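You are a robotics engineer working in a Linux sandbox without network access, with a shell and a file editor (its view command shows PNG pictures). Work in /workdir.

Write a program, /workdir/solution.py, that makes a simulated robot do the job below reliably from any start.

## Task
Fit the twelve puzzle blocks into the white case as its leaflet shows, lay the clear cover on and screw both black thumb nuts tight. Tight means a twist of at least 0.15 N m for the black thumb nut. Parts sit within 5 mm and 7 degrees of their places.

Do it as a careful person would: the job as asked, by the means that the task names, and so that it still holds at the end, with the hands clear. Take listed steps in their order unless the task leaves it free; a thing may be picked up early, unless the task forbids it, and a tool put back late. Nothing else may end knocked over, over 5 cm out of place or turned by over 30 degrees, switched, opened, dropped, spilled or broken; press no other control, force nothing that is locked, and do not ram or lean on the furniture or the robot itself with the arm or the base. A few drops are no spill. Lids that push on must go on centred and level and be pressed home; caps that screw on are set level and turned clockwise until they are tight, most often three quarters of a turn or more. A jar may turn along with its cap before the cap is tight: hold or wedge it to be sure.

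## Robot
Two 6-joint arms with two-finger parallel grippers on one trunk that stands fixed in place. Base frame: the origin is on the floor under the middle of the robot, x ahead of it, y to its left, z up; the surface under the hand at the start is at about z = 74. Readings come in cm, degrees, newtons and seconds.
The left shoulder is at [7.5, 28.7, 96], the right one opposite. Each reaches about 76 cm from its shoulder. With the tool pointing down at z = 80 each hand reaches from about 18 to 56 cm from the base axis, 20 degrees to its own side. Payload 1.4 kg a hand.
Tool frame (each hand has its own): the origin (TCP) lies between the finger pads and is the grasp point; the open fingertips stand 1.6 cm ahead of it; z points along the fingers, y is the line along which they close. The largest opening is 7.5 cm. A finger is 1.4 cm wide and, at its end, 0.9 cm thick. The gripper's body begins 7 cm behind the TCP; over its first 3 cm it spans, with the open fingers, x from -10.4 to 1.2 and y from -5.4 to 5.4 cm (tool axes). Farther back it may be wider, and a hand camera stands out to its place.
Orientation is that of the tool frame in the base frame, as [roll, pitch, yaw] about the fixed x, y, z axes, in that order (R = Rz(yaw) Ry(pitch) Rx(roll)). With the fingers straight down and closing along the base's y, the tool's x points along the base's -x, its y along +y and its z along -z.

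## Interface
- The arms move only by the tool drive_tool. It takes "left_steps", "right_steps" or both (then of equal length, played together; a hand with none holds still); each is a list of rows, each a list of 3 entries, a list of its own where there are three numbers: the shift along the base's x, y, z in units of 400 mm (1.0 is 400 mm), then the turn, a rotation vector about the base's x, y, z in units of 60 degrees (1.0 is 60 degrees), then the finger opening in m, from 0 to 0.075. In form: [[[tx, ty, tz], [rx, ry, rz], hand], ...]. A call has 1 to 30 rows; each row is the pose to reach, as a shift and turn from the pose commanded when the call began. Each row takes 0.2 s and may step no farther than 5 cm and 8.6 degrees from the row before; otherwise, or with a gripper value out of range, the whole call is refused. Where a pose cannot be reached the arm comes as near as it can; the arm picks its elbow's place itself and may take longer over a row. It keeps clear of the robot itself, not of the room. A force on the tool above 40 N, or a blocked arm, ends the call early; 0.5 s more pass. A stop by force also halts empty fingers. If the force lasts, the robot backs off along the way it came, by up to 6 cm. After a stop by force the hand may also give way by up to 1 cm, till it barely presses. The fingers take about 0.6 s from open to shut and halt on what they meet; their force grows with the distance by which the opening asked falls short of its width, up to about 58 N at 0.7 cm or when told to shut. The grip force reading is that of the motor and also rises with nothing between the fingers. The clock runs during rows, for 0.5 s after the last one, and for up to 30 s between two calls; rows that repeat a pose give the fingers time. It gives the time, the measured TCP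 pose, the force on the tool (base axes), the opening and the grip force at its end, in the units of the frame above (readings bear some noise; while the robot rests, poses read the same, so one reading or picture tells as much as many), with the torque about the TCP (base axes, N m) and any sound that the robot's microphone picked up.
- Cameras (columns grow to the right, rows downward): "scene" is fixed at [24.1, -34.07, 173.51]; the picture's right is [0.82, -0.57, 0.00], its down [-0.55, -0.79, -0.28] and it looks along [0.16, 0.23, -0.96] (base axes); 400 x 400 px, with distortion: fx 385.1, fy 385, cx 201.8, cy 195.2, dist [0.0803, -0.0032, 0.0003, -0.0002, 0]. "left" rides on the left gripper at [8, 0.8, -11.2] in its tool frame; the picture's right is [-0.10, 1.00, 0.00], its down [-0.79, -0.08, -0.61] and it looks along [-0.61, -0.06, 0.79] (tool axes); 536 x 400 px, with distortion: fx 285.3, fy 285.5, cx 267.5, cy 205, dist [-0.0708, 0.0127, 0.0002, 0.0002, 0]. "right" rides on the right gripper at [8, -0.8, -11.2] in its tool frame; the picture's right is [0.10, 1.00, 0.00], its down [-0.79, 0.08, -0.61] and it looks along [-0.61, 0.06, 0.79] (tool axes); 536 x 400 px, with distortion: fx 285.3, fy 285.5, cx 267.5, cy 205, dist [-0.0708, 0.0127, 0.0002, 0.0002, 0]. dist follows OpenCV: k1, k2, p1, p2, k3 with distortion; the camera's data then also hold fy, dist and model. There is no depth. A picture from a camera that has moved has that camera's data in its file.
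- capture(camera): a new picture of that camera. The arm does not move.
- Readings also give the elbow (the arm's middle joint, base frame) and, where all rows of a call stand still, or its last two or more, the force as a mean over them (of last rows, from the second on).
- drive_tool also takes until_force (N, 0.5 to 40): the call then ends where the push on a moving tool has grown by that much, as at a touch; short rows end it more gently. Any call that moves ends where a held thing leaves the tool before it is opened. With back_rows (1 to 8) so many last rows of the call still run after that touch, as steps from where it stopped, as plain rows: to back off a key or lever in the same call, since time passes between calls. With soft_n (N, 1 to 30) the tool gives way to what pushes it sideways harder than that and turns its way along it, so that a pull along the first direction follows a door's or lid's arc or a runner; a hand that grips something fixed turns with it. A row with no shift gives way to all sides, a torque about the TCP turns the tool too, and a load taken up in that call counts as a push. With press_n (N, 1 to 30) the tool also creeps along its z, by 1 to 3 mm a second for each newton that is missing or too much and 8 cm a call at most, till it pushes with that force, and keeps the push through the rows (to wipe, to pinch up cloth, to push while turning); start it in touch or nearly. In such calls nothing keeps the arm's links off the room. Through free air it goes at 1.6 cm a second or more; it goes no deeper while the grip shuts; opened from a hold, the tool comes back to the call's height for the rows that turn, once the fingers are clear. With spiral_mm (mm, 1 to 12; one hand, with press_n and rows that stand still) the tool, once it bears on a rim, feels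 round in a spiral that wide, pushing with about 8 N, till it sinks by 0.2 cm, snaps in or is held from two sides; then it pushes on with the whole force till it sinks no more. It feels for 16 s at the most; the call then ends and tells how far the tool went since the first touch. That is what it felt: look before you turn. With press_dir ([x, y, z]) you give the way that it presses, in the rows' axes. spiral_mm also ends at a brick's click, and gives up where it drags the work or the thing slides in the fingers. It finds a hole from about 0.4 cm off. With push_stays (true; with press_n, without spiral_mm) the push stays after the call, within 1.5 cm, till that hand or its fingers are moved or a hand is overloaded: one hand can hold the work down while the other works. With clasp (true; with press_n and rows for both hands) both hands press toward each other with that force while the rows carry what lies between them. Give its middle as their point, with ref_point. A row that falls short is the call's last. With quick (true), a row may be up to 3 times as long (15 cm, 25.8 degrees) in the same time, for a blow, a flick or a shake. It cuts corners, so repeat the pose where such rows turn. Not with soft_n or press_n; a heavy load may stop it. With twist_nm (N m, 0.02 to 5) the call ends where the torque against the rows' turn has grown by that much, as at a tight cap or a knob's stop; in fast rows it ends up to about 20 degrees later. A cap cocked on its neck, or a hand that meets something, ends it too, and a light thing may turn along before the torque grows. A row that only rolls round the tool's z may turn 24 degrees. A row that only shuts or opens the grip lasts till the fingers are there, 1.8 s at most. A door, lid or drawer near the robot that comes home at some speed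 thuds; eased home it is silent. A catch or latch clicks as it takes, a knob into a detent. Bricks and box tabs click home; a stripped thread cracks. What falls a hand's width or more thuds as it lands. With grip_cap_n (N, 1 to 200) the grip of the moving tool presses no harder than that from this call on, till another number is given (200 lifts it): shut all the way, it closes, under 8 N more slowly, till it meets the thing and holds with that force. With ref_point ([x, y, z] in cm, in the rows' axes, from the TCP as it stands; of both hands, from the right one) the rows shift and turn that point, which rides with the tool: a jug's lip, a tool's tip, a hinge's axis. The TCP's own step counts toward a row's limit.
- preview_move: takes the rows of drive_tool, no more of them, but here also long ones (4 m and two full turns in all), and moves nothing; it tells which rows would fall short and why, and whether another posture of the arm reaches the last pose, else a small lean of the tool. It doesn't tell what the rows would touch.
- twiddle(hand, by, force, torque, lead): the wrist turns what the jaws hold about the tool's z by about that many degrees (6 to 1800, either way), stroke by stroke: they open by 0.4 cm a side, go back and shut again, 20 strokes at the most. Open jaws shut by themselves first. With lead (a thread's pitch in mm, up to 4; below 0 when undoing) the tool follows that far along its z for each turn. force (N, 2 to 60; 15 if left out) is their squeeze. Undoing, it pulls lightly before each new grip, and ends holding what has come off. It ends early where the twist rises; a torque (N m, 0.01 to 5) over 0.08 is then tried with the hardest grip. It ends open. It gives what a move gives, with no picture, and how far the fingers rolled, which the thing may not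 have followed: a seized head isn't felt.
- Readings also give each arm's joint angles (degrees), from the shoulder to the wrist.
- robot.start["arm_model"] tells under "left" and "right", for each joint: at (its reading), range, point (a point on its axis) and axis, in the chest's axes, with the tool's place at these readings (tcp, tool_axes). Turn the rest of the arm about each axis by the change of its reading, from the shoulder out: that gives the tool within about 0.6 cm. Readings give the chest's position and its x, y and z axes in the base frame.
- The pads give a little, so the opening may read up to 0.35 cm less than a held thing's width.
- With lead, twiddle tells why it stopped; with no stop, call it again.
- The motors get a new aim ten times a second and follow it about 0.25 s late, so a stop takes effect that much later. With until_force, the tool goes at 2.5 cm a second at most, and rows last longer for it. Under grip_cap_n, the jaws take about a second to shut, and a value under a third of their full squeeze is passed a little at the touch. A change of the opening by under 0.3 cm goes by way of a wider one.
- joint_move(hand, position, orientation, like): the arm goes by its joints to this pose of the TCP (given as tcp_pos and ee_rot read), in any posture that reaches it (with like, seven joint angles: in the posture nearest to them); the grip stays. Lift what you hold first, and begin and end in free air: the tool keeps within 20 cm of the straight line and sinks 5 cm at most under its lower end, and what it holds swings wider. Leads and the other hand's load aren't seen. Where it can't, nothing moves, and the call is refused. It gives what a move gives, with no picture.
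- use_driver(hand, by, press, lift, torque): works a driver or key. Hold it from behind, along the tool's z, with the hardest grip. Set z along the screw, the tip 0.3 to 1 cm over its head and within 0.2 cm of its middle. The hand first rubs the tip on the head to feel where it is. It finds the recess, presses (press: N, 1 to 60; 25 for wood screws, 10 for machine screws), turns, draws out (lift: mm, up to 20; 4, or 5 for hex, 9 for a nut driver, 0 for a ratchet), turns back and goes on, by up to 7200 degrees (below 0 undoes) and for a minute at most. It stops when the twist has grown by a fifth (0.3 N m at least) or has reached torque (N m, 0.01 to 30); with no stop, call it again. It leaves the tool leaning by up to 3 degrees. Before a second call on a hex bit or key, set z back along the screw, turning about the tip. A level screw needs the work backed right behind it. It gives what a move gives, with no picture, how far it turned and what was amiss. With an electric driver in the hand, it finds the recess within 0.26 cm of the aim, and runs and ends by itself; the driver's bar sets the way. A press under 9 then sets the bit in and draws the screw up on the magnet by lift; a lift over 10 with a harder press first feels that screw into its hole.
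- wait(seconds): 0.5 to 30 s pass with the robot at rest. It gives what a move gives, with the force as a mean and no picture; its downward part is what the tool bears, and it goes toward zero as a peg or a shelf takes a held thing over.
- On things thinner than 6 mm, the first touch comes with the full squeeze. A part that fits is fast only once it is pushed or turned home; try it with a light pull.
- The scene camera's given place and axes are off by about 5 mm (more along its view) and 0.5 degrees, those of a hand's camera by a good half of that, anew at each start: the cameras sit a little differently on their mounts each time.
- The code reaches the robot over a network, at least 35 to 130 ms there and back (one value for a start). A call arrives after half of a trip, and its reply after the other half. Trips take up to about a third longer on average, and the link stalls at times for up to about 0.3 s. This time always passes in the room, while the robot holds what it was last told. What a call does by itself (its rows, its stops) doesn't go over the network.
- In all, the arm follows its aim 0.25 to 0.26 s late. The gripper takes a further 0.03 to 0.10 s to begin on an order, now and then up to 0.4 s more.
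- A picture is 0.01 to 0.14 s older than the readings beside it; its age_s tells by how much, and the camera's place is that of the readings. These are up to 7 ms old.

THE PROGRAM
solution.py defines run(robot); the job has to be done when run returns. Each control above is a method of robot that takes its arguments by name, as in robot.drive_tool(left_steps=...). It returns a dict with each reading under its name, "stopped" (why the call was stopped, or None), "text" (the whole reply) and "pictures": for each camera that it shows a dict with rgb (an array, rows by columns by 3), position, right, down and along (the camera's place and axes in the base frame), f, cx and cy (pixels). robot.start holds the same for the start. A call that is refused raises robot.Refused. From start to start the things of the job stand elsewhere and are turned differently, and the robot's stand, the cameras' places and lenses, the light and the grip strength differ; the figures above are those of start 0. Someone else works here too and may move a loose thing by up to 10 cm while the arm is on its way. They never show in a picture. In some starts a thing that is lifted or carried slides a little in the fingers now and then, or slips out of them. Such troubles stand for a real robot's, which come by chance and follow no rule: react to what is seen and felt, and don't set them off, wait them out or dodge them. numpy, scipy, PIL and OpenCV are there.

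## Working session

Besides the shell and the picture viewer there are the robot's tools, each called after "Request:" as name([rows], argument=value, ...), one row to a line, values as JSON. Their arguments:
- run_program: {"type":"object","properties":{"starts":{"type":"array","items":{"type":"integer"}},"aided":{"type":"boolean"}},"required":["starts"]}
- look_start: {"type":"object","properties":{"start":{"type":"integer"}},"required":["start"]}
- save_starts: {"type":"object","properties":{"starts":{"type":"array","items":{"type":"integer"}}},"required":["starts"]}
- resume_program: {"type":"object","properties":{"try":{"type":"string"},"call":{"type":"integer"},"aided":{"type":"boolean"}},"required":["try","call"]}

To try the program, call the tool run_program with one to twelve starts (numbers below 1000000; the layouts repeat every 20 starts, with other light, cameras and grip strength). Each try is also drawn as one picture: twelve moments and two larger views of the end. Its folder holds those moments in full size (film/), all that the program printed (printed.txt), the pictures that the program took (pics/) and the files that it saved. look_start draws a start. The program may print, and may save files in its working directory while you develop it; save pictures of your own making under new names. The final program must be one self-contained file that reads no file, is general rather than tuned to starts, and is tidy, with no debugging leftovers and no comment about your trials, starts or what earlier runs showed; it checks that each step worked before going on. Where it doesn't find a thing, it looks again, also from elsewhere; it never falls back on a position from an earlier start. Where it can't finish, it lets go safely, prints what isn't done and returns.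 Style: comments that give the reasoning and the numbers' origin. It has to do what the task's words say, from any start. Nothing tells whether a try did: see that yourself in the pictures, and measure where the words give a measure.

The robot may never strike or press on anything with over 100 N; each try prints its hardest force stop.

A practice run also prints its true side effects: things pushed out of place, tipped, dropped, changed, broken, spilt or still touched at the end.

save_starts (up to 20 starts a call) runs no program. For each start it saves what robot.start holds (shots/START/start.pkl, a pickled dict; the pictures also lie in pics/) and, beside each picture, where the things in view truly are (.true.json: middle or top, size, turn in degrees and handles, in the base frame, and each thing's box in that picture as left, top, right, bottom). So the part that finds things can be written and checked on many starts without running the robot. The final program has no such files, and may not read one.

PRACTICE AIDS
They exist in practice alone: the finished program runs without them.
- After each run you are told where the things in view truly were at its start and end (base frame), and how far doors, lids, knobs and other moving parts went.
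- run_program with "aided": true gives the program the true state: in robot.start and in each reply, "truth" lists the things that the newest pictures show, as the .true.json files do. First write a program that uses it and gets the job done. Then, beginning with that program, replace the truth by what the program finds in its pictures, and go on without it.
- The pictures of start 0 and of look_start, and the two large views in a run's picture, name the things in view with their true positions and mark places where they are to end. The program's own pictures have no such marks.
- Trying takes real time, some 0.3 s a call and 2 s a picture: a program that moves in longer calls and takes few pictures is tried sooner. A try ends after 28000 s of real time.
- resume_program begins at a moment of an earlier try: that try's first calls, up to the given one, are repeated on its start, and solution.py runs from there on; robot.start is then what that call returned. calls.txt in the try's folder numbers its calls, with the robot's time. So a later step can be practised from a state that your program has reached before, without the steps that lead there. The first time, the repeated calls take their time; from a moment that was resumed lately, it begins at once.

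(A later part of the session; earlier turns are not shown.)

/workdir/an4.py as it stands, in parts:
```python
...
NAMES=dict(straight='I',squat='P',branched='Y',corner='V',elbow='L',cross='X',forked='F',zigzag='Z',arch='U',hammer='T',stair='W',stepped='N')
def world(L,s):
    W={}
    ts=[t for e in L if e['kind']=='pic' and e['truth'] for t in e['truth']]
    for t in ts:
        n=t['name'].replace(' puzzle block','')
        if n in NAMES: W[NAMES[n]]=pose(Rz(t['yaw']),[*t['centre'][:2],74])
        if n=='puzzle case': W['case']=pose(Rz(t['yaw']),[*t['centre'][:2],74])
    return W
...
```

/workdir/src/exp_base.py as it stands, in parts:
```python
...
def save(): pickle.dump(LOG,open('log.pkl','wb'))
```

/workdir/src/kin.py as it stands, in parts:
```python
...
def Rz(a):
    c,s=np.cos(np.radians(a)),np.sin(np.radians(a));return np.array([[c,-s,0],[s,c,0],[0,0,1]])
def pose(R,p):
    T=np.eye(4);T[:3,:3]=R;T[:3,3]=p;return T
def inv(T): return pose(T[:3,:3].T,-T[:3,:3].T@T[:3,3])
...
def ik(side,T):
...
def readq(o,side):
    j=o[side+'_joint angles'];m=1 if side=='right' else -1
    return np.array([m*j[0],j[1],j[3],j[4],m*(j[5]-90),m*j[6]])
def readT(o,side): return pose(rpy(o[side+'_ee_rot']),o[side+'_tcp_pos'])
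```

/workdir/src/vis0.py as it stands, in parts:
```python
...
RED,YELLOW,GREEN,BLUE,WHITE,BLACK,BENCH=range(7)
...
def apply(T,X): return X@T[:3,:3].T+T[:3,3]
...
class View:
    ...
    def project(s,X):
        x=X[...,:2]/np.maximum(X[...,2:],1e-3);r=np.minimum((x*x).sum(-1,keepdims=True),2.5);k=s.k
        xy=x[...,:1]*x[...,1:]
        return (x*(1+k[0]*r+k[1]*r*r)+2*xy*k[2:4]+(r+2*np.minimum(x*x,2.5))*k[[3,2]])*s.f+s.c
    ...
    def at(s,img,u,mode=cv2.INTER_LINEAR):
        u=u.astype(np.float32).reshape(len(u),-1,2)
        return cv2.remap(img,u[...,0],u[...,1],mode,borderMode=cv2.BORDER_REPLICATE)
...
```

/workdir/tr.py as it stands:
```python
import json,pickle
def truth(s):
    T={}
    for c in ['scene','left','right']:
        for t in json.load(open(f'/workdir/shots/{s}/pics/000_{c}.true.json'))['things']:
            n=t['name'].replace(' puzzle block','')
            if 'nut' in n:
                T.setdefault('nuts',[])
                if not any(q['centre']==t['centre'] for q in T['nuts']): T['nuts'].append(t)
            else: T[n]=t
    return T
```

View /workdir/v/a.png

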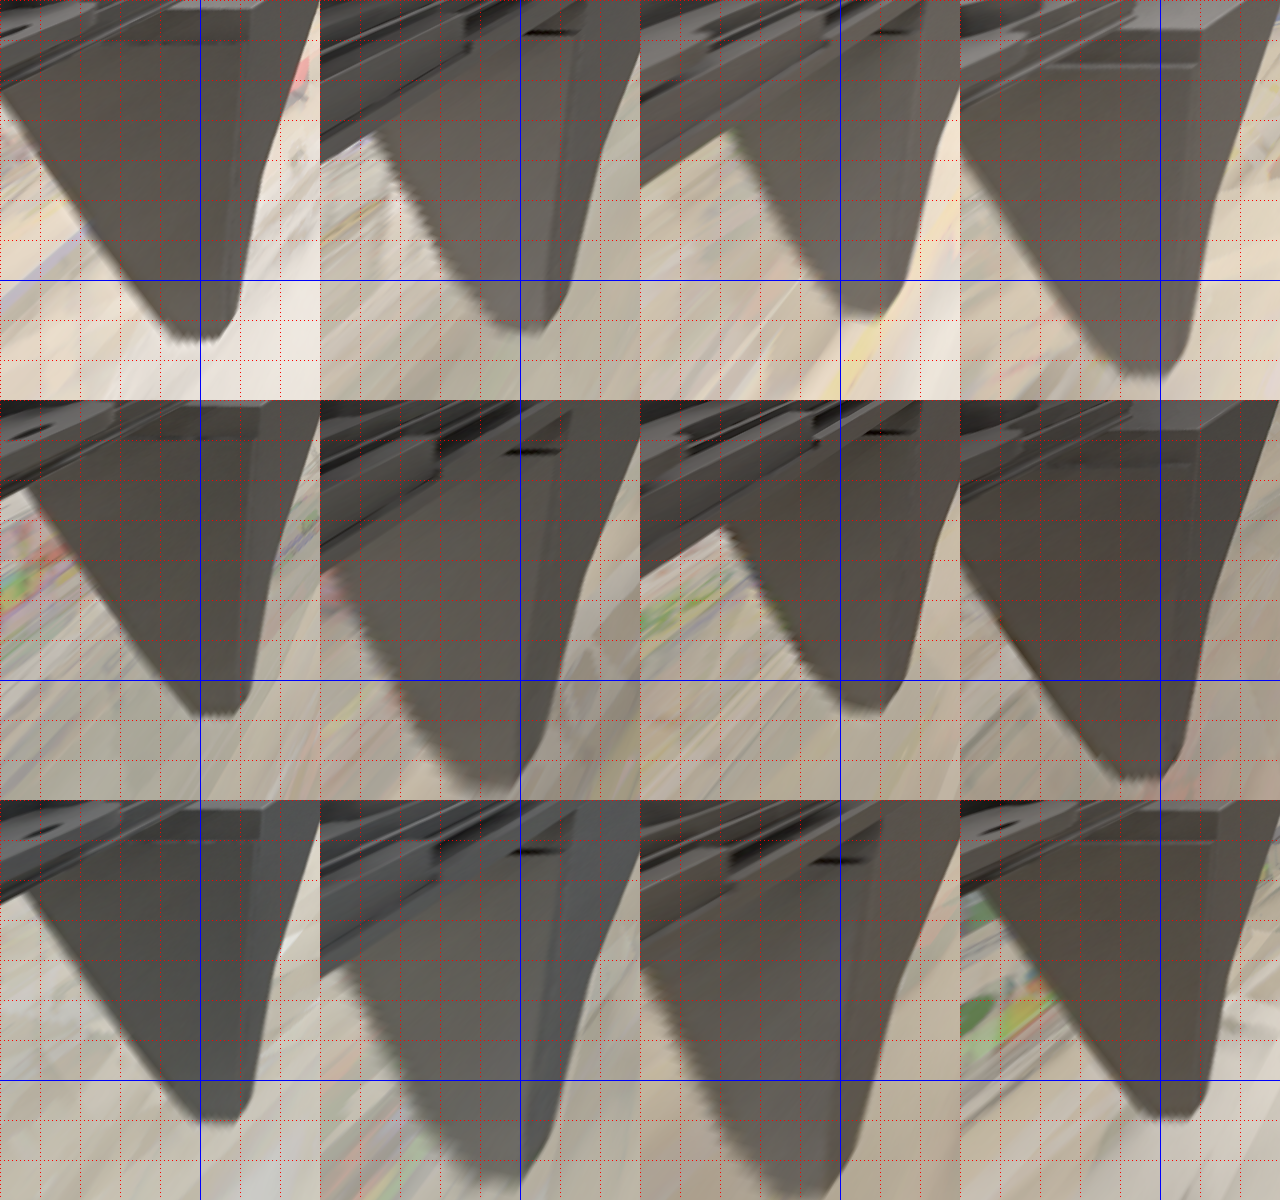

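```bash
cd /workdir; cat > an9.py <<'E'
exec(open('an4.py').read().split("if __name__")[0])
from scipy.optimize import least_squares
out=pickle.load(open('fit6c.pkl','rb'))
data=[]
for s in range(20):
    st=pickle.load(open(f'shots/{s}/start.pkl','rb'))
    for side in('left','right'):
        v=View(st['pictures'][side]);X=inv(readT(st,side))@v.read
        views=[(v,7.5)]
        if s in out:
            for w in(7.5,3,1.5):
                R=[r for r in out[s][1] if r['side']==side and abs(r['o'][side+'_grip_width']-w)<.3]
                if len(R)>2:
                    u=View(R[0]['pic']);u.rgb=np.percentile([r['pic']['rgb'] for r in R],70,axis=0).astype(np.float32);views.append((u,w))
        data.append((s,side,X,views))
print(np.mean([d[2][:3,3]*[1,1 if d[1]=='left' else -1,1] for d in data],0),np.std([d[2][:3,3]*[1,1 if d[1]=='left' else -1,1] for d in data],0))
# chain: far edge points (x,0,z), near edge points (x,t,z)
g0=np.array([-3.6,-1.3,-.6, .45,.25, .7,.75,-1.0, 1.0,2.2, 1.6])
def chain(g):
    return np.array([[g[0],0,-3],[g[1],0,.6],[g[2],0,g[10]],[g[3],0,g[10]],[g[3],g[4],g[10]],[g[5],g[6],g[7]],[g[8],g[9],-4]])
NS=[10,3,2,1,10,10]
def pts(g,w):
    c=chain(g);P=[];T=[]
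    for sg in(1,-1):
        for a,b,n in zip(c,c[1:],NS):
            f=(np.arange(n)+.5)/n
            P.append(((a+(b-a)*f[:,None])+[0,w/2,0])*[1,sg,1]);T.append(np.tile((b-a)*[1,sg,1]*sg,(n,1)))
    return np.vstack(P),np.vstack(T)
def proj(v,X,g,w):
    P,T=pts(g,w);Xi=inv(X);u=v.project(apply(Xi,P));t=v.project(apply(Xi,P+.01*T))-u;t/=np.linalg.norm(t,axis=1,keepdims=True)
    return u,np.c_[-t[:,1],t[:,0]]
def meas(v,u,n,reach):
    s=np.arange(-reach-3,reach+3.01,.25);prof=v.at(v.rgb.max(2),u[:,None]+s[None,:,None]*n[:,None])
    g=-gaussian_filter1d(prof,2,axis=1,order=1)*4;k=np.arange(12,len(s)-12)
    sc=np.where((g[:,k]>=g[:,k-1])&(g[:,k]>g[:,k+1])&(prof[:,k+10]<70),g[:,k],0);j=sc.argmax(1);i=np.arange(len(u));okk=sc[i,j]>12;j=k[j]
    g0,g1,g2=g[i,j-1],g[i,j],g[i,j+1]
    return s[j]+.125*np.clip((g0-g2)/np.minimum(g0-2*g1+g2,-1e-6),-1,1),okk
M=np.zeros((len(data),6));g=g0.copy()
for i,(s,side,X,views) in enumerate(data):
    v,w=views[0];u,n=proj(v,X,g,w);P,_=pts(g,w);grid=np.stack(np.meshgrid(*[np.arange(-1,1.01,.1)]*3),-1).reshape(-1,3)
    U=v.project(apply(inv(X),P[None]-grid[:,None]));dark=(v.rgb.max(2)<75).astype(np.float32)
    sc=(v.at(dark,U+2*n)-v.at(dark,U-2*n)).mean(1)-.02*(grid**2).sum(1);M[i,:3]=grid[sc.argmax()]
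    if i==0: print(sc.max(),sc.min())
for reach in(6,4,3,2,2):
    obs=[]
    for i,(s,side,X,views) in enumerate(data):
        o=[]
        for v,w in views:
            u,n=proj(v,mount(X,M[i]),g,w) if 0 else proj(v,pose(Rot.from_rotvec(M[i,3:]).as_matrix()@X[:3,:3],X[:3,3]+M[i,:3]),g,w)
            d,k=meas(v,u,n,reach);o.append((u+d[:,None]*n,n,k))
        obs.append(o)
    def res(i,m,g):
        s,side,X,views=data[i];Xm=pose(Rot.from_rotvec(m[3:]).as_matrix()@X[:3,:3],X[:3,3]+m[:3])
        return np.concatenate([(((proj(v,Xm,g,w)[0]-u)*n).sum(1))[k] for (v,w),(u,n,k) in zip(views,obs[i])])
    for it in range(3):
        N=6*len(data)+len(g);H=np.zeros((N,N));b=np.zeros(N);al=[]
        for i in range(len(data)):
            r=res(i,M[i],g);al.append(r);J=np.array([(res(i,M[i]+e[:6],g+e[6:])-r)/1e-4 for e in np.eye(6+len(g))*1e-4]).T
            w=1/(1+(r/(reach*.3))**2)/.5**2;ix=np.r_[6*i:6*i+6,6*len(data):N]
            H[np.ix_(ix,ix)]+=J.T@(w[:,None]*J);b[ix]+=J.T@(w*r)
        Pm=np.r_[np.tile([1/.3**2]*3+[1/.005**2]*3,len(data)),np.ones(len(g))];Pm[-1]=1e-2
        x=-np.linalg.solve(H+np.diag(Pm),b+Pm*np.r_[M.ravel(),g-g0]);M+=x[:6*len(data)].reshape(-1,6);g+=x[6*len(data):]
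    print(reach,g,np.median(np.abs(np.concatenate(al)))*1.48)
print(np.sqrt(np.diag(np.linalg.inv(H+np.diag(Pm))))[-len(g):]);print(M.std(0),M.mean(0))
for i,d in enumerate(data):
    if len(d[3])>1: print(d[0],d[1],M[i,:3]*10,np.degrees(M[i,3:]),len(al[i]))
print([len(a) for a in al])
pickle.dump((g,{d[:2]:m for d,m in zip(data,M)}),open('fing.pkl','wb'))
ims=[]
for i in(0,1,2,3,6,7):
    s,side,X,views=data[i];v,w=views[1];u,n=proj(v,pose(Rot.from_rotvec(M[i,3:]).as_matrix()@X[:3,:3],X[:3,3]+M[i,:3]),g,w)
    im=cv2.resize(((v.rgb/255)**.6*255).astype(np.uint8),None,fx=3,fy=3,interpolation=cv2.INTER_CUBIC)
    for p in u: cv2.circle(im,tuple(np.round((p+.5)*3-.5).astype(int)),1,(255,0,0),-1)
    ims.append(im[420:900,400:1250][::-1,::-1])
Image.fromarray(np.vstack([np.hstack(ims[:2]),np.hstack(ims[2:4])])).save('v/a.png')
E
time python3 an9.py; python3 an7.py | grep -E '^[0-9]+ [lr] 1' | sed 's/.*mount//' | cut -c1-50
```

```text
[  8.     0.78 -11.14] [0.04 0.03 0.1 ]
0.6442634199142456 -0.09529655072093007
6 [-3.84 -1.52 -0.51  0.56  0.27  0.59  0.76 -1.04  0.67  1.91  1.67] 0.3245248530664508
4 [-3.85 -1.53 -0.49  0.57  0.27  0.57  0.75 -1.05  0.6   1.96  1.67] 0.23073970382650483
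3 [-3.86 -1.54 -0.49  0.57  0.27  0.57  0.75 -1.04  0.59  1.97  1.68] 0.22027074791781234
2 [-3.88 -1.52 -0.49  0.57  0.27  0.57  0.75 -1.05  0.59  1.97  1.66] 0.2071629013457801
2 [-3.88 -1.52 -0.49  0.57  0.27  0.57  0.75 -1.06  0.59  1.97  1.66] 0.20376317904680252
[0.05 0.05 0.05 0.05 0.   0.05 0.   0.04 0.05 0.02 0.04]
[0.26 0.14 0.29 0.   0.   0.  ] [ 0.    0.01  0.11 -0.    0.   -0.  ]
0 left [-0.49  0.47  2.47] [0.09 0.13 0.26] 268
0 right [-0.55  2.54 -1.82] [ 0.07  0.21 -0.24] 253
1 left [0.42 1.03 0.77] [-0.47  0.06 -0.17] 271
1 right [ 1.41  1.84 -0.46] [-0.1  -0.22 -0.4 ] 282
3 left [0.06 2.02 0.54] [-0.15 -0.16 -0.05] 271
3 right [ 1.76 -2.9   0.23] [ 0.12  0.04 -0.18] 280
6 left [0.78 2.13 3.35] [0.12 0.18 0.09] 277
6 right [-1.08  0.02  1.98] [-0.24 -0.17 -0.46] 275
8 left [-2.72 -0.75  4.13] [-0.13 -0.08  0.17] 280
8 right [-0.95 -2.18 -1.09] [-0.1  -0.08  0.03] 279
9 left [ 0.16 -1.24  0.96] [ 0.12 -0.08  0.24] 273
9 right [ 4.44 -1.44 -0.87] [-0.21 -0.21 -0.25] 281
10 left [0.72 1.38 0.51] [-0.01 -0.08 -0.22] 263
10 right [ 0.25  0.19 -2.08] [-0.03  0.05  0.  ] 278
13 left [ 4.99  0.25 -4.35] [ 0.04  0.03 -0.08] 245
13 right [-1.65  0.69  3.7 ] [ 0.03 -0.16  0.38] 277
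[268, 253, 271, 282, 48, 69, 271, 280, 69, 72, 72, 72, 277, 275, 71, 69, 280, 279, 273, 281, 263, 278, 72, 71, 66, 71, 245, 277, 52, 71, 72, 71, 50, 72, 70, 72, 70, 67, 70, 72]
 [ 0.08 -0.2  -1.25] [ 0.15  0.02 -0.04] g [ 0.58 
 [-0.68  2.96 -4.49] [ 0.14  0.23 -0.06] g [ 0.44 
 [ 0.83  2.26 -1.29] [-0.4   0.01 -0.02] g [ 0.47 
 [ 0.78  2.71 -2.68] [-0.04 -0.33 -0.17] g [ 0.24 
 [ 1.89  2.24 -0.89] [ 0.02 -0.08 -0.07] g [0.63 0
 [ 1.21 -0.53 -6.31] [0.04 0.03 0.03] g [ 0.39 -0.
 [ 6.07  0.25 -7.68] [0.08 0.07 0.01] g [ 0.52 -0.
 [-1.52 -0.07  1.21] [ 0.13 -0.08  0.14] g [0.72 0
 [-0.17  2.6  -4.57] [-0.13 -0.17 -0.14] g [-0.16 
 [ 2.23 -2.71 -1.  ] [ 0.13 -0.    0.01] g [ 0.33 
 [ 1.93  1.36 -2.29] [ 0.16  0.12 -0.04] g [ 0.27 
 [-1.36  1.17 -1.79] [-0.26 -0.26  0.05] g [ 0.13 
 [-2.74 -0.25  0.68] [-0.18  0.07  0.07] g [ 0.67 
 [-0.84 -1.8  -2.43] [-0.03 -0.02  0.19] g [0.31 0
 [ 0.18 -2.03 -2.51] [ 0.21 -0.14  0.1 ] g [ 0.4  
 [ 4.37 -0.32 -1.72] [-0.12 -0.26 -0.  ] g [ 0.36 
real	0m42.351s
user	0m41.342s
sys	0m1.625s
```

View /workdir/v/a.png

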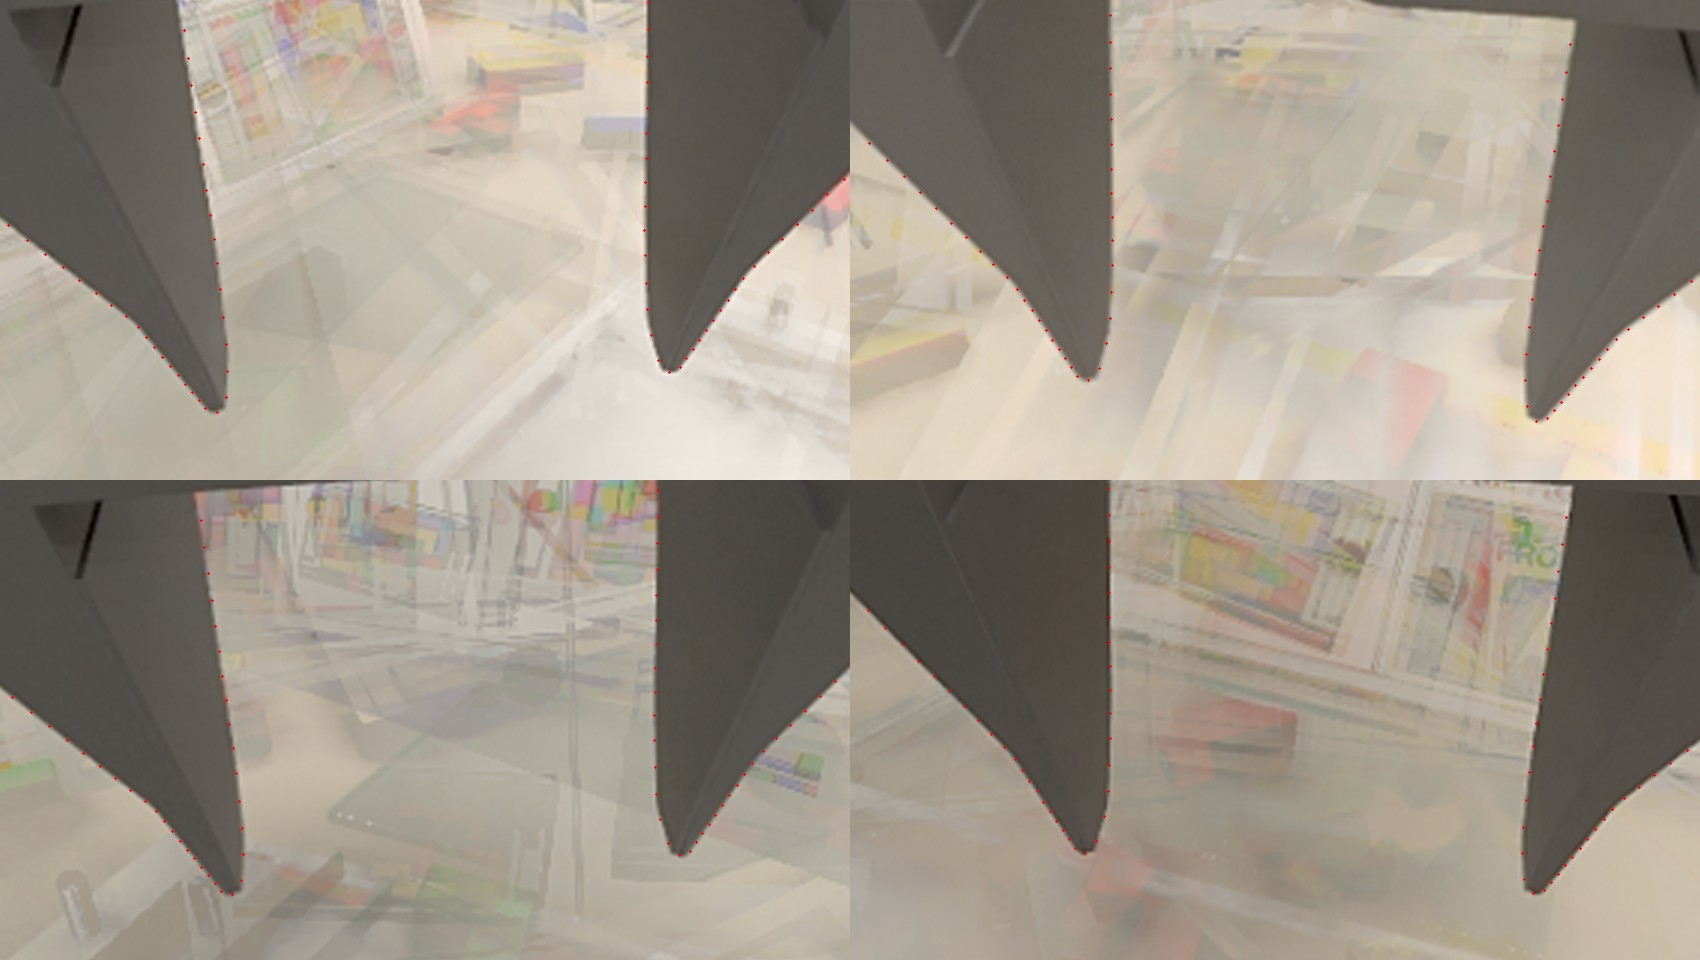

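```bash
cd /workdir; cat > an10.py <<'E'
exec(open('an4.py').read().split("if __name__")[0])
out=pickle.load(open('fit6c.pkl','rb'))
rows=[[],[],[],[]]
for s in (0,1,3,6,8,9,10,13):
    W,res=out[s];T=truth(s);L=pickle.load(open(f'runs/006_start{s}/log.pkl','rb'))
    ts={(t['name'],tuple(t['centre'])):t for e in L if e['kind']=='pic' and e['truth'] for t in e['truth']}.values()
    cov=[t for t in ts if 'cover' in t['name']][0];C=pose(Rz(cov['yaw']),[*cov['centre'][:2],74])
    tg=[[np.array(t['centre']) for t in ts if 'thumb nut' in t['name']],[apply(W['case'],np.array([x,0,3.2])) for x in(-9.9,9.9)],[apply(C,np.array([x,0,.3])) for x in(-9.9,9.9)],[apply(C,np.array([0,0,1.2]))]]
    for k,P in enumerate(tg):
        best=(1e9,)
        for r in res:
            v=r.setdefault('v',View(r['pic']))
            for p in P:
                c=apply(inv(r['cam']),p);u=v.project(c)
                if c[2]>3 and 40<u[0]<496 and 30<u[1]<(150 if k!=3 else 190) and np.linalg.norm(c)<best[0]: best=(np.linalg.norm(c),v,u,c)
        if len(best)==1: rows[k].append(np.zeros((230,230,3),np.uint8));continue
        _,v,u,c=best;h=285/c[2]*(2 if k in(0,) else 1.6 if k<3 else 3.5)
        g=np.stack(np.meshgrid(np.linspace(h,-h,230),np.linspace(h,-h,230)),-1)+u
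        im=v.at(v.rgb,g,cv2.INTER_CUBIC).clip(0,255)
        if k in(0,3): im=(im/255)**.6*255
        rows[k].append(im.astype(np.uint8))
Image.fromarray(np.vstack([np.hstack(r) for r in rows])).save('v/a.png')
E
time python3 an10.py
```

```text
real	0m25.454s
user	0m21.236s
sys	0m5.197s
```

View /workdir/v/a.png

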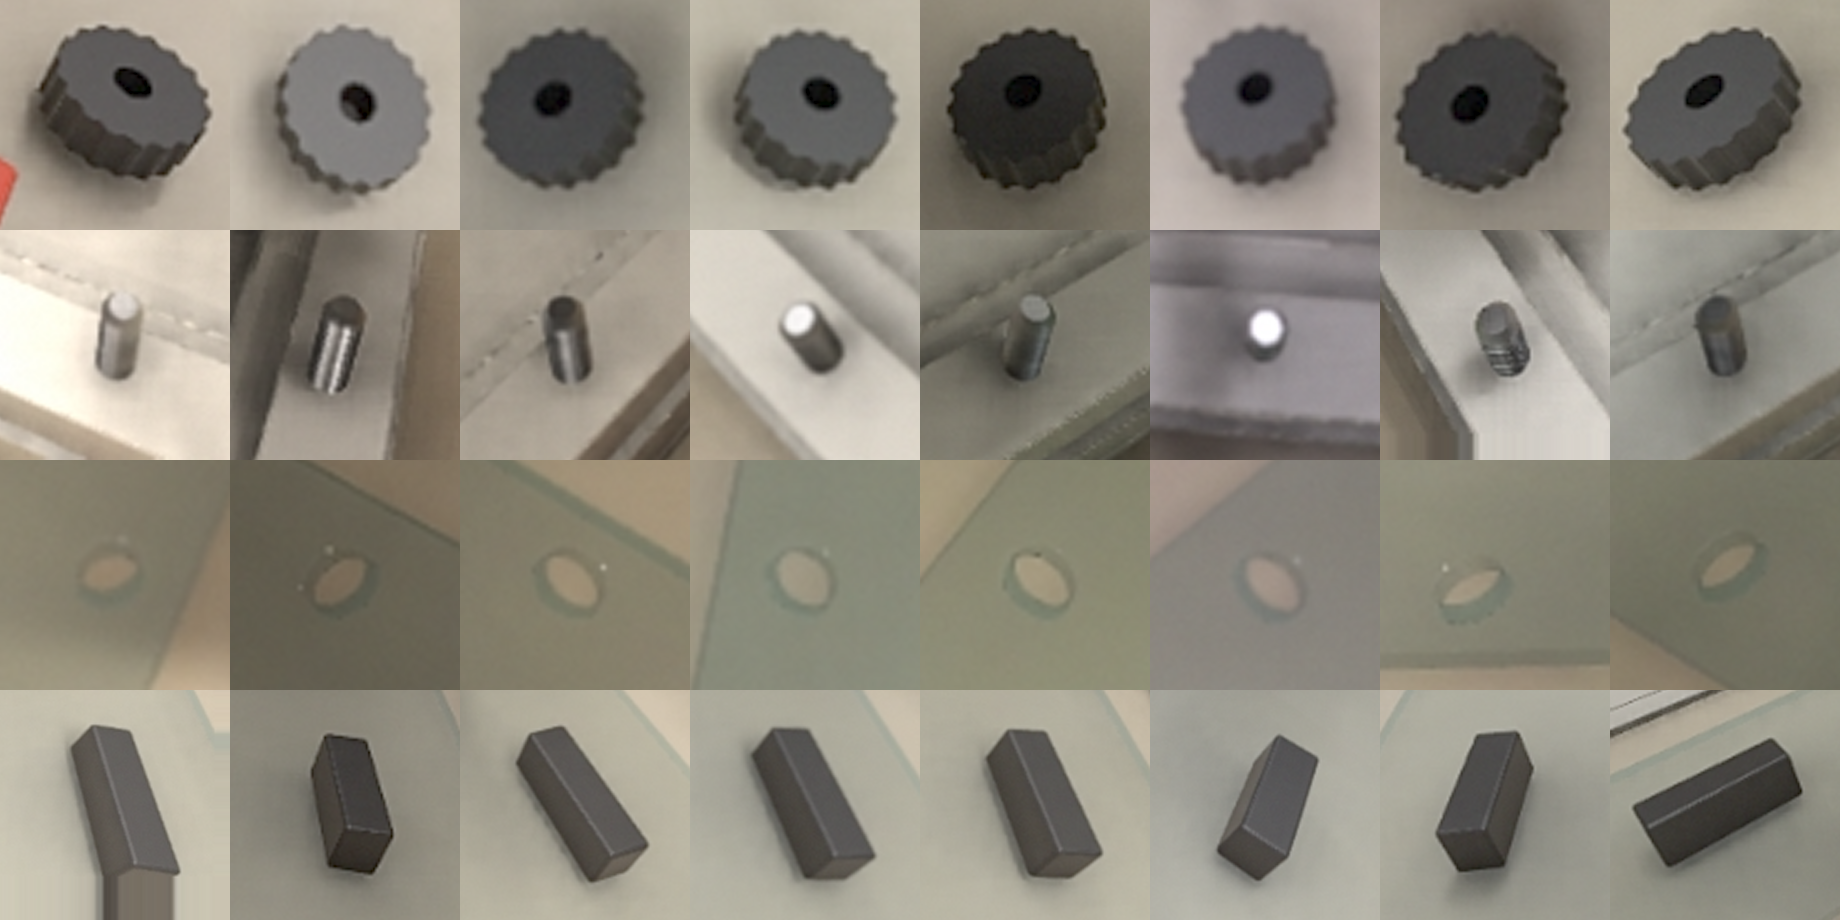

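```bash
cd /workdir; cat > an11.py <<'E'
exec(open('an4.py').read().split("if __name__")[0])
out=pickle.load(open('fit6c.pkl','rb'))
def rectified(items,z,cx,half=1.5,n=300):
    xs,ys=np.meshgrid(np.linspace(-half,half,n)+cx[0],np.linspace(half,-half,n)+cx[1]);A=[]
    for v,T in items:
        C=apply(T,np.stack([xs,ys,xs*0+z],-1));u=v.project(C)
        if C[...,2].min()<4 or np.linalg.norm(C[n//2,n//2])>32 or u[...,0].min()<0 or u[...,0].max()>535 or u[...,1].min()<0 or u[...,1].max()>300: continue
        if (v.at(v.label,u,cv2.INTER_NEAREST)==BLACK).mean()>.12: continue
        a=v.at(v.rgb,u,cv2.INTER_CUBIC);A.append(a/np.median(a,(0,1))*150)
    im=np.mean(A,0);print(len(A),end=' ');return im
def grid(im,gain=2,half=1.5):
    im=((im-150)*gain+150).clip(0,255).astype(np.uint8);n=len(im)
    for k in np.arange(-half,half+.01,.5):
        i=min(int(round((k+half)/2/half*(n-1))),n-1);im[i,::5]=(255,0,0);im[::5,i]=(255,0,0)
    return im
items=[]
for s,(W,res) in out.items():
    for r in res:
        if r['good']/r['n']<.5: continue
        v=View(r['pic']);T=inv(r['cam'])@W['case']
        if np.linalg.norm(T[:3,3])<35: items+=[(v,T),(v,T@pose(Rz(180),[0,0,0]))]
r1=[grid(rectified(items,z,(10,0))) for z in(2.45,3.0,3.7,3.9)]
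r2=[grid(rectified(items,z,(7.5,4.3)),3) for z in(.2,.3,.4,.5)]
r3=[grid(rectified(items,z,(7.5,4.3)),3) for z in(.6,1.4)]+[grid(rectified(items,z,(10,4.5)),3) for z in(1.4,2.45)]
Image.fromarray(np.vstack([np.hstack(r1),np.hstack(r2),np.hstack(r3)])).save('v/a.png')
E
time python3 an11.py
```

```text
252 262 258 253 198 197 193 191 190 203 220 216 
real	2m39.798s
user	2m30.592s
sys	0m9.515s
```

View /workdir/v/a.png

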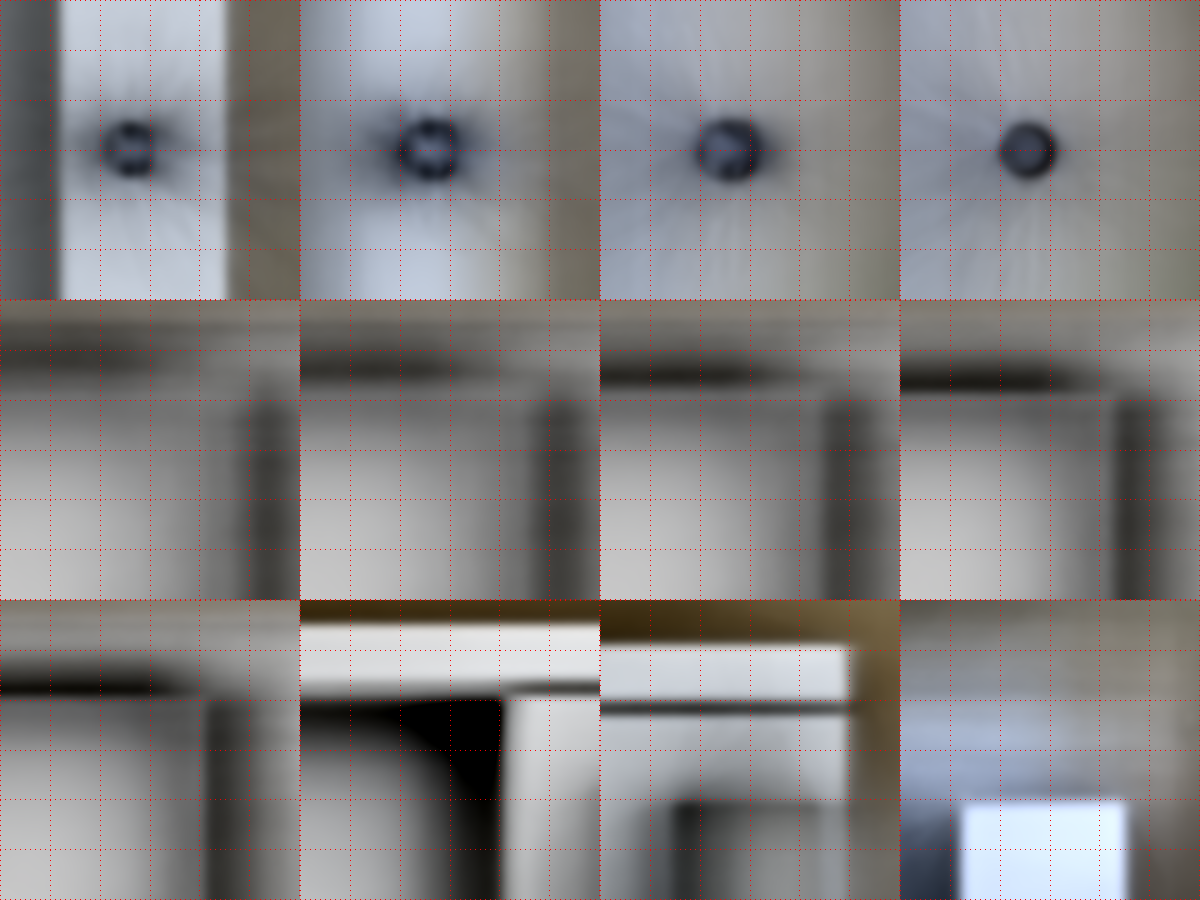

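```bash
cd /workdir; cat > an12.py <<'E'
exec(open('an4.py').read().split("if __name__")[0])
ims=[]
for s in (6,11,13,16,3,5,7,19):
    st=pickle.load(open(f'shots/{s}/start.pkl','rb'));v=View(st['pictures']['scene']);T=truth(s)
    ys,xs=np.meshgrid(np.arange(65,-65,-.3),np.arange(100,-10,-.3))
    u=v.project(apply(inv(v.read),np.stack([xs,ys,xs*0+74],-1)))
    im=v.at(v.rgb,u).astype(np.uint8);im[(u<0).any(-1)|(u>399).any(-1)]=0
    im=np.ascontiguousarray(((im/255)**.7*255).astype(np.uint8))
    for y in(30,-30): cv2.circle(im,(int((65-y)/.3),int((100-6)/.3)),5,(255,0,0),-1)
    cv2.putText(im,str(s),(5,20),0,.7,(255,255,0),2);ims.append(im)
Image.fromarray(np.vstack([np.hstack(ims[:4]),np.hstack(ims[4:])])).save('v/a.png')
for s in range(20):
    T=truth(s);c=T['puzzle case'];C=inv(pose(Rz(c['yaw']%180-90),c['centre']))
    P=np.array([t['centre'] for n,t in T.items() if n in NAMES]+[t['centre'] for t in T.get('nuts',[])])-c['centre']
    cov=T.get('window cover')
    print(s,c['centre'][:2],c['yaw'],len(P),P.min(0)[:2],P.max(0)[:2],cov and (np.array(cov['centre'])-c['centre'])[:2],cov and cov['yaw'],[(n,t['centre'],t['yaw'],t['size']) for n,t in T.items() if n not in NAMES and n not in('nuts','puzzle case','window cover')])
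E
python3 an12.py
```

```text
0 [42.4, -3.0] -90.0 14 [ -8.8 -33.4] [25.3 30.3] [14.1 -3. ] -90.0 []
1 [38.0, -4.9] -86.0 14 [ -7.8 -30.9] [30.2 32. ] [13.5 -1.1] -90.0 []
2 [34.9, 4.5] -91.0 14 [ -5.5 -30.5] [28.1 32.3] [15.8  1.3] -84.0 []
3 [40.0, 3.8] -88.0 14 [ -8.6 -30.5] [30.4 32.8] [14.5 -3.7] -81.0 []
4 [41.6, -6.9] -88.0 14 [ -4.7 -28.4] [30.3 33.6] [13.6  1.7] -92.0 []
5 [36.9, -13.0] -91.0 14 [ -1.9 -25. ] [32.9 38.8] [19.6  7. ] -90.0 []
6 [29.5, -11.2] -89.0 14 [ -4.5 -31.3] [29.4 34.5] [14.   0.4] -94.0 []
7 [36.6, -2.3] 83.0 14 [ -7.2 -34.6] [29.8 32.8] [14.1 -3.4] -92.0 []
8 [37.6, 9.6] -83.0 14 [ -9.8 -33.9] [30.4 32.2] [13.9 -0.6] -90.0 []
9 [30.6, -0.4] -94.0 14 [ -7.  -29.9] [30.8 30.4] [15.3 -1.5] -87.0 []
10 [35.2, 3.7] -81.0 14 [ -5.1 -33. ] [31. 33.] [16.3  0.3] -90.0 []
11 [38.6, -0.8] -89.0 14 [ -2.1 -30.1] [36.6 34.3] [15.   1.3] -82.0 []
12 [41.5, 4.0] -90.0 14 [ -7.6 -31.9] [25.2 33.3] [15.8  1.4] -90.0 []
13 [41.5, 9.0] -90.0 14 [ -3.6 -31.4] [29.2 32.6] [15.   1.8] -89.0 []
14 [37.2, 4.5] -86.0 14 [ -6.4 -31.8] [25.  31.9] [15.4  0.5] -90.0 []
15 [42.9, 4.6] -85.0 14 [-10.8 -31. ] [29.6 32.4] [14.7 -1.5] -90.0 []
16 [40.0, 5.3] -91.0 14 [ -5.3 -29.9] [30.6 30.2] [15.6 -2.5] -93.0 []
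17 [40.6, 6.6] -88.0 14 [ -6.9 -26.3] [28.3 34.8] [15.4  2.6] -90.0 []
18 [34.1, -0.5] -94.0 14 [ -6.4 -30.7] [26.  31.1] [14.9 -0.3] -91.0 []
19 [39.9, -11.1] -87.0 14 [ -5.8 -33.3] [29.3 27.8] [16.4  0. ] 91.0 []
```

View /workdir/v/a.png

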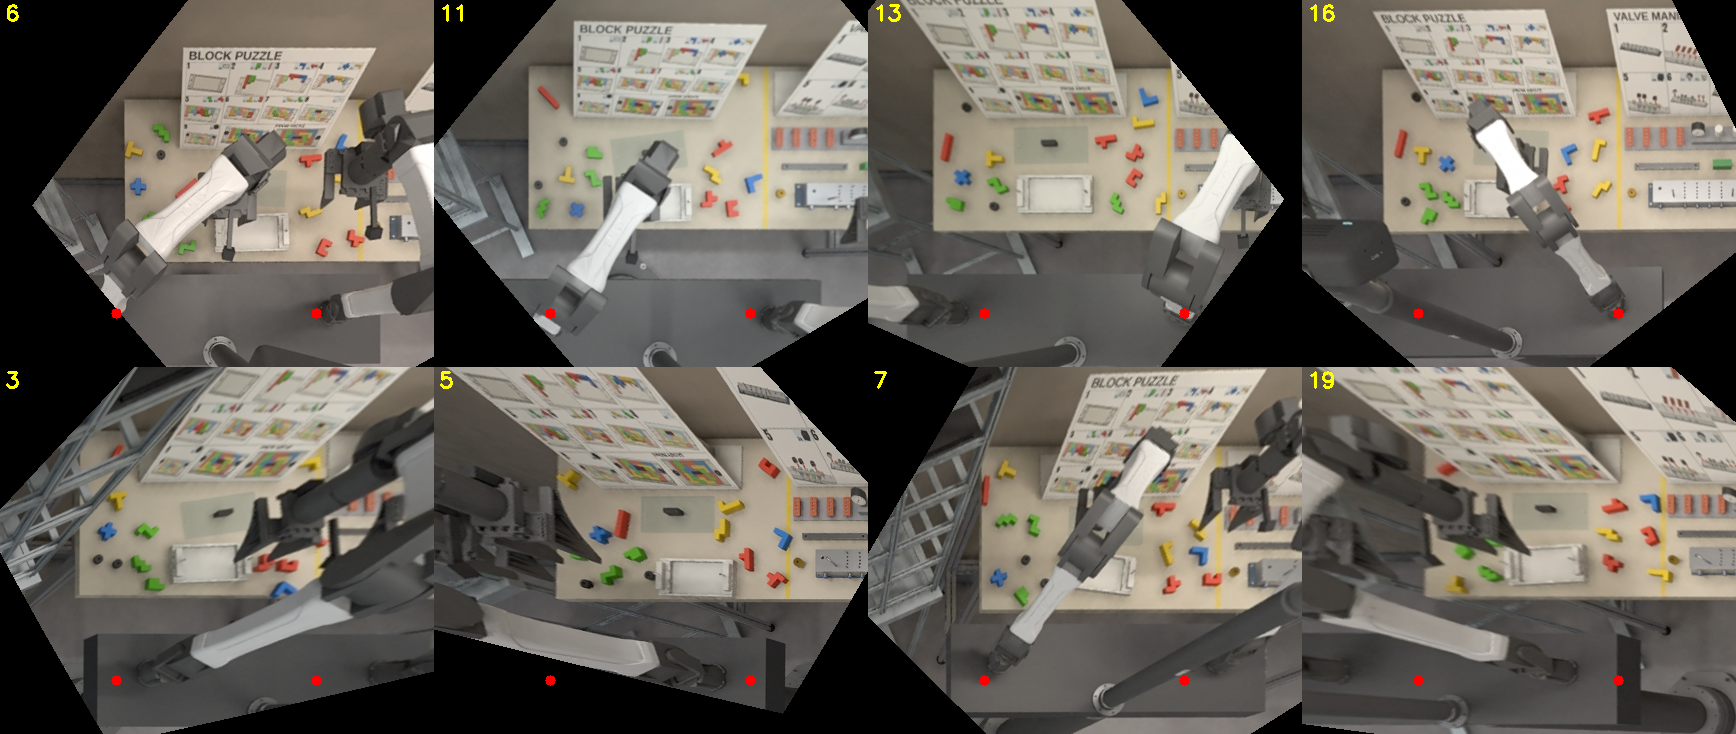

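```bash
cd /workdir; cat src/exp1.py; cat > an13.py <<'E'
exec(open('src/kin.py').read())
import pickle,glob
np.set_printoptions(precision=2,suppress=True,linewidth=200)
for d in sorted(glob.glob('runs/006_*')):
    L=pickle.load(open(d+'/log.pkl','rb'))
    for side in('left','right'):
        M=[e for e in L if e['kind']=='move' and e['side']==side];E=[];S=[];Q=[];tags=[]
        for a,b in zip(M,M[1:]):
            if b['tag'] or b['o']['stopped']: continue
            q=readq(b['o'],side);c=ik(side,b['cmd']);E.append(c-q);S.append(c-ik(side,a['cmd']));Q.append(q)
        E,S,Q=map(np.array,(E,S,Q));o=''
        for j in range(6):
            p,n=E[S[:,j]>2,j],E[S[:,j]<-2,j]
            o+=' | %5.2f %.2f %5.2f %.2f'%(np.median(p),p.std(),np.median(n),n.std())
        print(d[-2:],side[0],o)
L=pickle.load(open('runs/006_start0/log.pkl','rb'))
print(L[3]['o']['text'])
for e in L:
    if e['kind']=='move' and e['tag'] and e['side']=='left': print(e['tag'],ik('left',e['cmd'])-ik('left',readT(e['o'],'left')),ik('left',e['cmd'])-readq(e['o'],'left'),e['o']['left_tcp_pos'],e['o']['left_ee_rot'])
E
python3 an13.py
```

```text
def run(robot):
    t0=time.time()
    tr={t['name']:t for t in robot.start['truth']}
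    c=np.array(tr['puzzle case']['centre']);c[2]=74
    L=Arm(robot,'left');R=Arm(robot,'right')
    L.go(pose(DOWN,[26,40,96]))
    T0=pose(Rz(20)@Ry(-8)@DOWN,c+[1,-3,7])
    R.go(pose(T0[:3,:3],T0[:3,3]+[0,0,6]));R.go(T0);R.cap('c')
    for k in range(3):
        o=robot.wait(seconds=1);R.o=o;LOG.append(dict(kind='move',side='right',cmd=R.T,tag='wait',o={k:v for k,v in o.items() if k!='truth'}))
    R.cap('c')
    for ax in range(3):
        for i,d in enumerate([.1,.2,.3,.4,.5,.6,.5,.4,.3,.2,.1,0,-.1,-.2,0]):
            T=T0.copy();T[ax,3]+=d;R.send([T],'ax%d'%ax)
            if i in(2,5,8,11,13):R.cap('ax%d'%ax)
    for i,d in enumerate([.5,1,1.5,2,3,2.5,2,1.5,1,0]):
        R.send([pose(Rz(d)@T0[:3,:3],T0[:3,3])],'yaw')
        if i in(2,4,7,9):R.cap('yaw')
    save();print('real',time.time()-t0, t0)
t0 l  |  0.11 0.17 -0.18 0.12 |  0.50 0.36 -0.34 0.19 |  0.13 0.50 -0.52 0.63 |  0.32 0.37 -0.18 0.32 |  0.08 0.19 -0.23 0.13 |  0.28 0.15 -0.32 0.18
t0 r  |  0.09 0.09 -0.11 0.11 |  0.29 0.23 -0.38 0.17 |  0.33 0.34 -0.38 0.39 |  0.21 0.29 -0.23 0.30 |  0.24 0.14 -0.23 0.09 |  0.40 0.16 -0.24 0.12
t1 l  |  0.17 0.10 -0.11 0.09 |  0.34 0.24 -0.56 0.24 |  0.36 0.61 -0.47 0.70 |  0.36 0.42 -0.30 0.38 |  0.24 0.13 -0.34 0.17 |  0.44 0.16 -0.32 0.22
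t1 r  |  0.10 0.08 -0.14 0.12 |  0.33 0.18 -0.37 0.25 |  0.28 0.32 -0.40 0.40 |  0.17 0.26 -0.26 0.29 |  0.26 0.13 -0.31 0.08 |  0.32 0.15 -0.39 0.13
10 l  |  0.24 0.12 -0.10 0.06 |  0.31 0.28 -0.52 0.28 |  0.36 0.55 -0.36 0.61 |  0.30 0.45 -0.30 0.43 |  0.31 0.13 -0.11 0.08 |  0.32 0.21 -0.26 0.11
10 r  |  0.18 0.14 -0.13 0.12 |  0.36 0.18 -0.31 0.21 |  0.24 0.37 -0.29 0.40 |  0.15 0.29 -0.23 0.25 |  0.29 0.16 -0.19 0.16 |  0.29 0.19 -0.19 0.23
13 l  |  0.16 0.08 -0.18 0.11 |  0.40 0.19 -0.32 0.16 |  0.06 0.23 -0.55 0.28 |  0.40 0.23 -0.13 0.26 |  0.25 0.16 -0.20 0.16 |  0.32 0.20 -0.15 0.16
13 r  |  0.19 0.10 -0.22 0.07 |  0.34 0.44 -0.57 0.26 |  0.32 0.53 -0.31 0.73 |  0.24 0.43 -0.34 0.34 |  0.36 0.14 -0.18 0.12 |  0.28 0.14 -0.23 0.13
t3 l  |  0.20 0.12 -0.11 0.13 |  0.38 0.20 -0.42 0.17 |  0.18 0.25 -0.59 0.37 |  0.36 0.26 -0.07 0.21 |  0.23 0.11 -0.20 0.17 |  0.35 0.18 -0.27 0.20
t3 r  |  0.24 0.08 -0.11 0.10 |  0.37 0.16 -0.42 0.11 |  0.23 0.29 -0.48 0.42 |  0.41 0.28 -0.27 0.26 |  0.24 0.15 -0.13 0.14 |  0.28 0.14 -0.39 0.14
t6 l  |  0.20 0.10 -0.17 0.11 |  0.36 0.31 -0.61 0.24 |  0.43 0.35 -0.33 0.58 |  0.22 0.33 -0.32 0.26 |  0.25 0.11 -0.24 0.10 |  0.24 0.14 -0.29 0.17
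t6 r  |  0.30 0.18 -0.15 0.20 |  0.35 0.26 -0.25 0.25 |  0.18 0.33 -0.38 0.32 |  0.21 0.23 -0.33 0.29 |  0.30 0.13 -0.25 0.15 |  0.42 0.24 -0.34 0.16
t8 l  |  0.07 0.17 -0.26 0.13 |  0.40 0.23 -0.32 0.23 |  0.24 0.38 -0.41 0.39 |  0.38 0.24 -0.25 0.29 |  0.23 0.16 -0.21 0.14 |  0.25 0.15 -0.31 0.16
t8 r  |  0.21 0.05 -0.18 0.06 |  0.50 0.45 -0.47 0.19 |  0.29 0.45 -0.47 0.64 |  0.29 0.37 -0.24 0.28 |  0.37 0.09 -0.27 0.14 |  0.34 0.14 -0.25 0.14
t9 l  |  0.11 0.14 -0.09 0.20 |  0.24 0.24 -0.38 0.23 |  0.30 0.32 -0.22 0.34 |  0.18 0.23 -0.26 0.25 |  0.32 0.14 -0.24 0.10 |  0.29 0.20 -0.25 0.21
t9 r  |  0.19 0.16 -0.13 0.18 |  0.27 0.21 -0.41 0.18 |  0.25 0.27 -0.18 0.28 |  0.23 0.27 -0.23 0.26 |  0.16 0.11 -0.19 0.14 |  0.37 0.13 -0.22 0.19
time: 6.2
left_tcp_pos: [41.05, 4.22, 82.07]
left_ee_rot: [-179.7, 13.3, -162.8]
left_ft_force: [0.5, 0.4, 0.4]
left_moment: [-0.01, 0.01, 0.0]
left_grip_width: 7.5
left_grip_force: 0.0
left_joint angles: [35.7, 40.8, 0.0, 84.9, 46.0, 100.3, 52.1]
left_elbow: [21.5, 18.72, 116.05]
right_tcp_pos: [22.28, -31.94, 95.99]
right_ee_rot: [-179.9, 0.3, 179.9]
right_ft_force: [0.7, 0.6, -0.5]
right_moment: [0.02, -0.01, -0.01]
right_grip_width: 7.52
right_grip_force: 0.0
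right_joint angles: [-5.2, -14.3, 0.0, 121.6, 72.5, 90.1, -5.1]
right_elbow: [1.49, -29.72, 121.73]
left joints allow a turn about the tool's z of: [180.0, -60.0]
chest position: [0.0, 0.01, 96.0]
chest axes: [[1.0, 0.0, 0.0], [0.0, 1.0, 0.0], [0.0, 0.0, 1.0]]
rep [-0.15  0.43 -0.15  0.09  0.02 -0.01] [-0.1   0.4  -0.19  0.1   0.13  0.07] [44.66, 0.57, 83.48] [179.9, 19.9, 131.5]
rep [-0.07  0.35 -0.01 -0.05  0.13 -0.03] [-0.1   0.3   0.01 -0.1   0.13 -0.03] [44.64, 0.54, 83.47] [179.8, 19.8, 131.4]
rep [-0.12  0.48  0.24 -0.29 -0.15  0.12] [-0.1   0.5   0.21 -0.3  -0.17  0.17] [44.66, 0.46, 83.69] [-179.9, 20.0, 131.6]
rep [-0.17  0.35 -0.08 -0.06 -0.23 -0.23] [-0.2   0.4  -0.29  0.1  -0.17 -0.23] [44.61, 0.56, 83.44] [-179.9, 19.8, 131.3]
rep [ 0.03  0.3   0.28 -0.05 -0.15  0.17] [-0.    0.3   0.21  0.   -0.17  0.17] [44.65, 0.31, 83.58] [-179.9, 20.1, 131.5]
rep [-0.02  0.34 -0.05 -0.04 -0.02  0.1 ] [-0.    0.4  -0.09  0.   -0.07  0.07] [44.57, 0.48, 83.45] [180.0, 19.8, 131.5]
rep [-0.02  0.17  0.24 -0.36 -0.04 -0.09] [-0.    0.2   0.21 -0.3  -0.07 -0.13] [44.56, 0.49, 83.43] [-180.0, 19.6, 131.3]
rep [-0.13  0.53 -0.07  0.07 -0.17  0.11] [-0.1   0.6  -0.19  0.2  -0.17  0.07] [44.66, 0.47, 83.6] [-179.9, 20.1, 131.6]
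dither [ 0.03  0.01 -0.26  0.39 -0.08  0.15] [-0.    0.   -0.29  0.4  -0.07  0.17] [44.52, 0.43, 83.11] [-179.9, 19.7, 131.5]
dither [-0.06  0.07 -0.45  0.54 -0.01  0.07] [-0.1   0.   -0.39  0.6   0.03  0.07] [44.56, 0.53, 83.07] [180.0, 19.7, 131.5]
dither [ 0.01  0.12  0.08 -0.06 -0.08  0.13] [ 0.1   0.1   0.11  0.   -0.07  0.17] [44.55, 0.43, 83.33] [-179.9, 19.7, 131.5]
dither [ 0.03  0.   -0.22  0.22 -0.26  0.14] [ 0.1   0.   -0.19  0.2  -0.17  0.17] [44.45, 0.42, 83.11] [-179.7, 19.6, 131.5]
dither [ 0.01  0.26 -0.43  0.38 -0.2   0.14] [-0.    0.2  -0.39  0.3  -0.27  0.17] [44.48, 0.44, 83.23] [-179.8, 19.8, 131.5]
dither [-0.2  -0.2   0.05 -0.14 -0.21  0.09] [-0.2  -0.2   0.01 -0.1  -0.17  0.07] [44.54, 0.62, 83.05] [-179.7, 19.3, 131.7]
dither [ 0.05  0.36 -0.11  0.35  0.18  0.01] [-0.    0.4  -0.09  0.3   0.13 -0.03] [44.68, 0.4, 83.46] [179.7, 20.1, 131.3]
dither [-0.14  0.08  0.01  0.08  0.03 -0.11] [-0.1   0.1  -0.09  0.1   0.03 -0.13] [44.67, 0.57, 83.27] [179.9, 19.7, 131.4]
```

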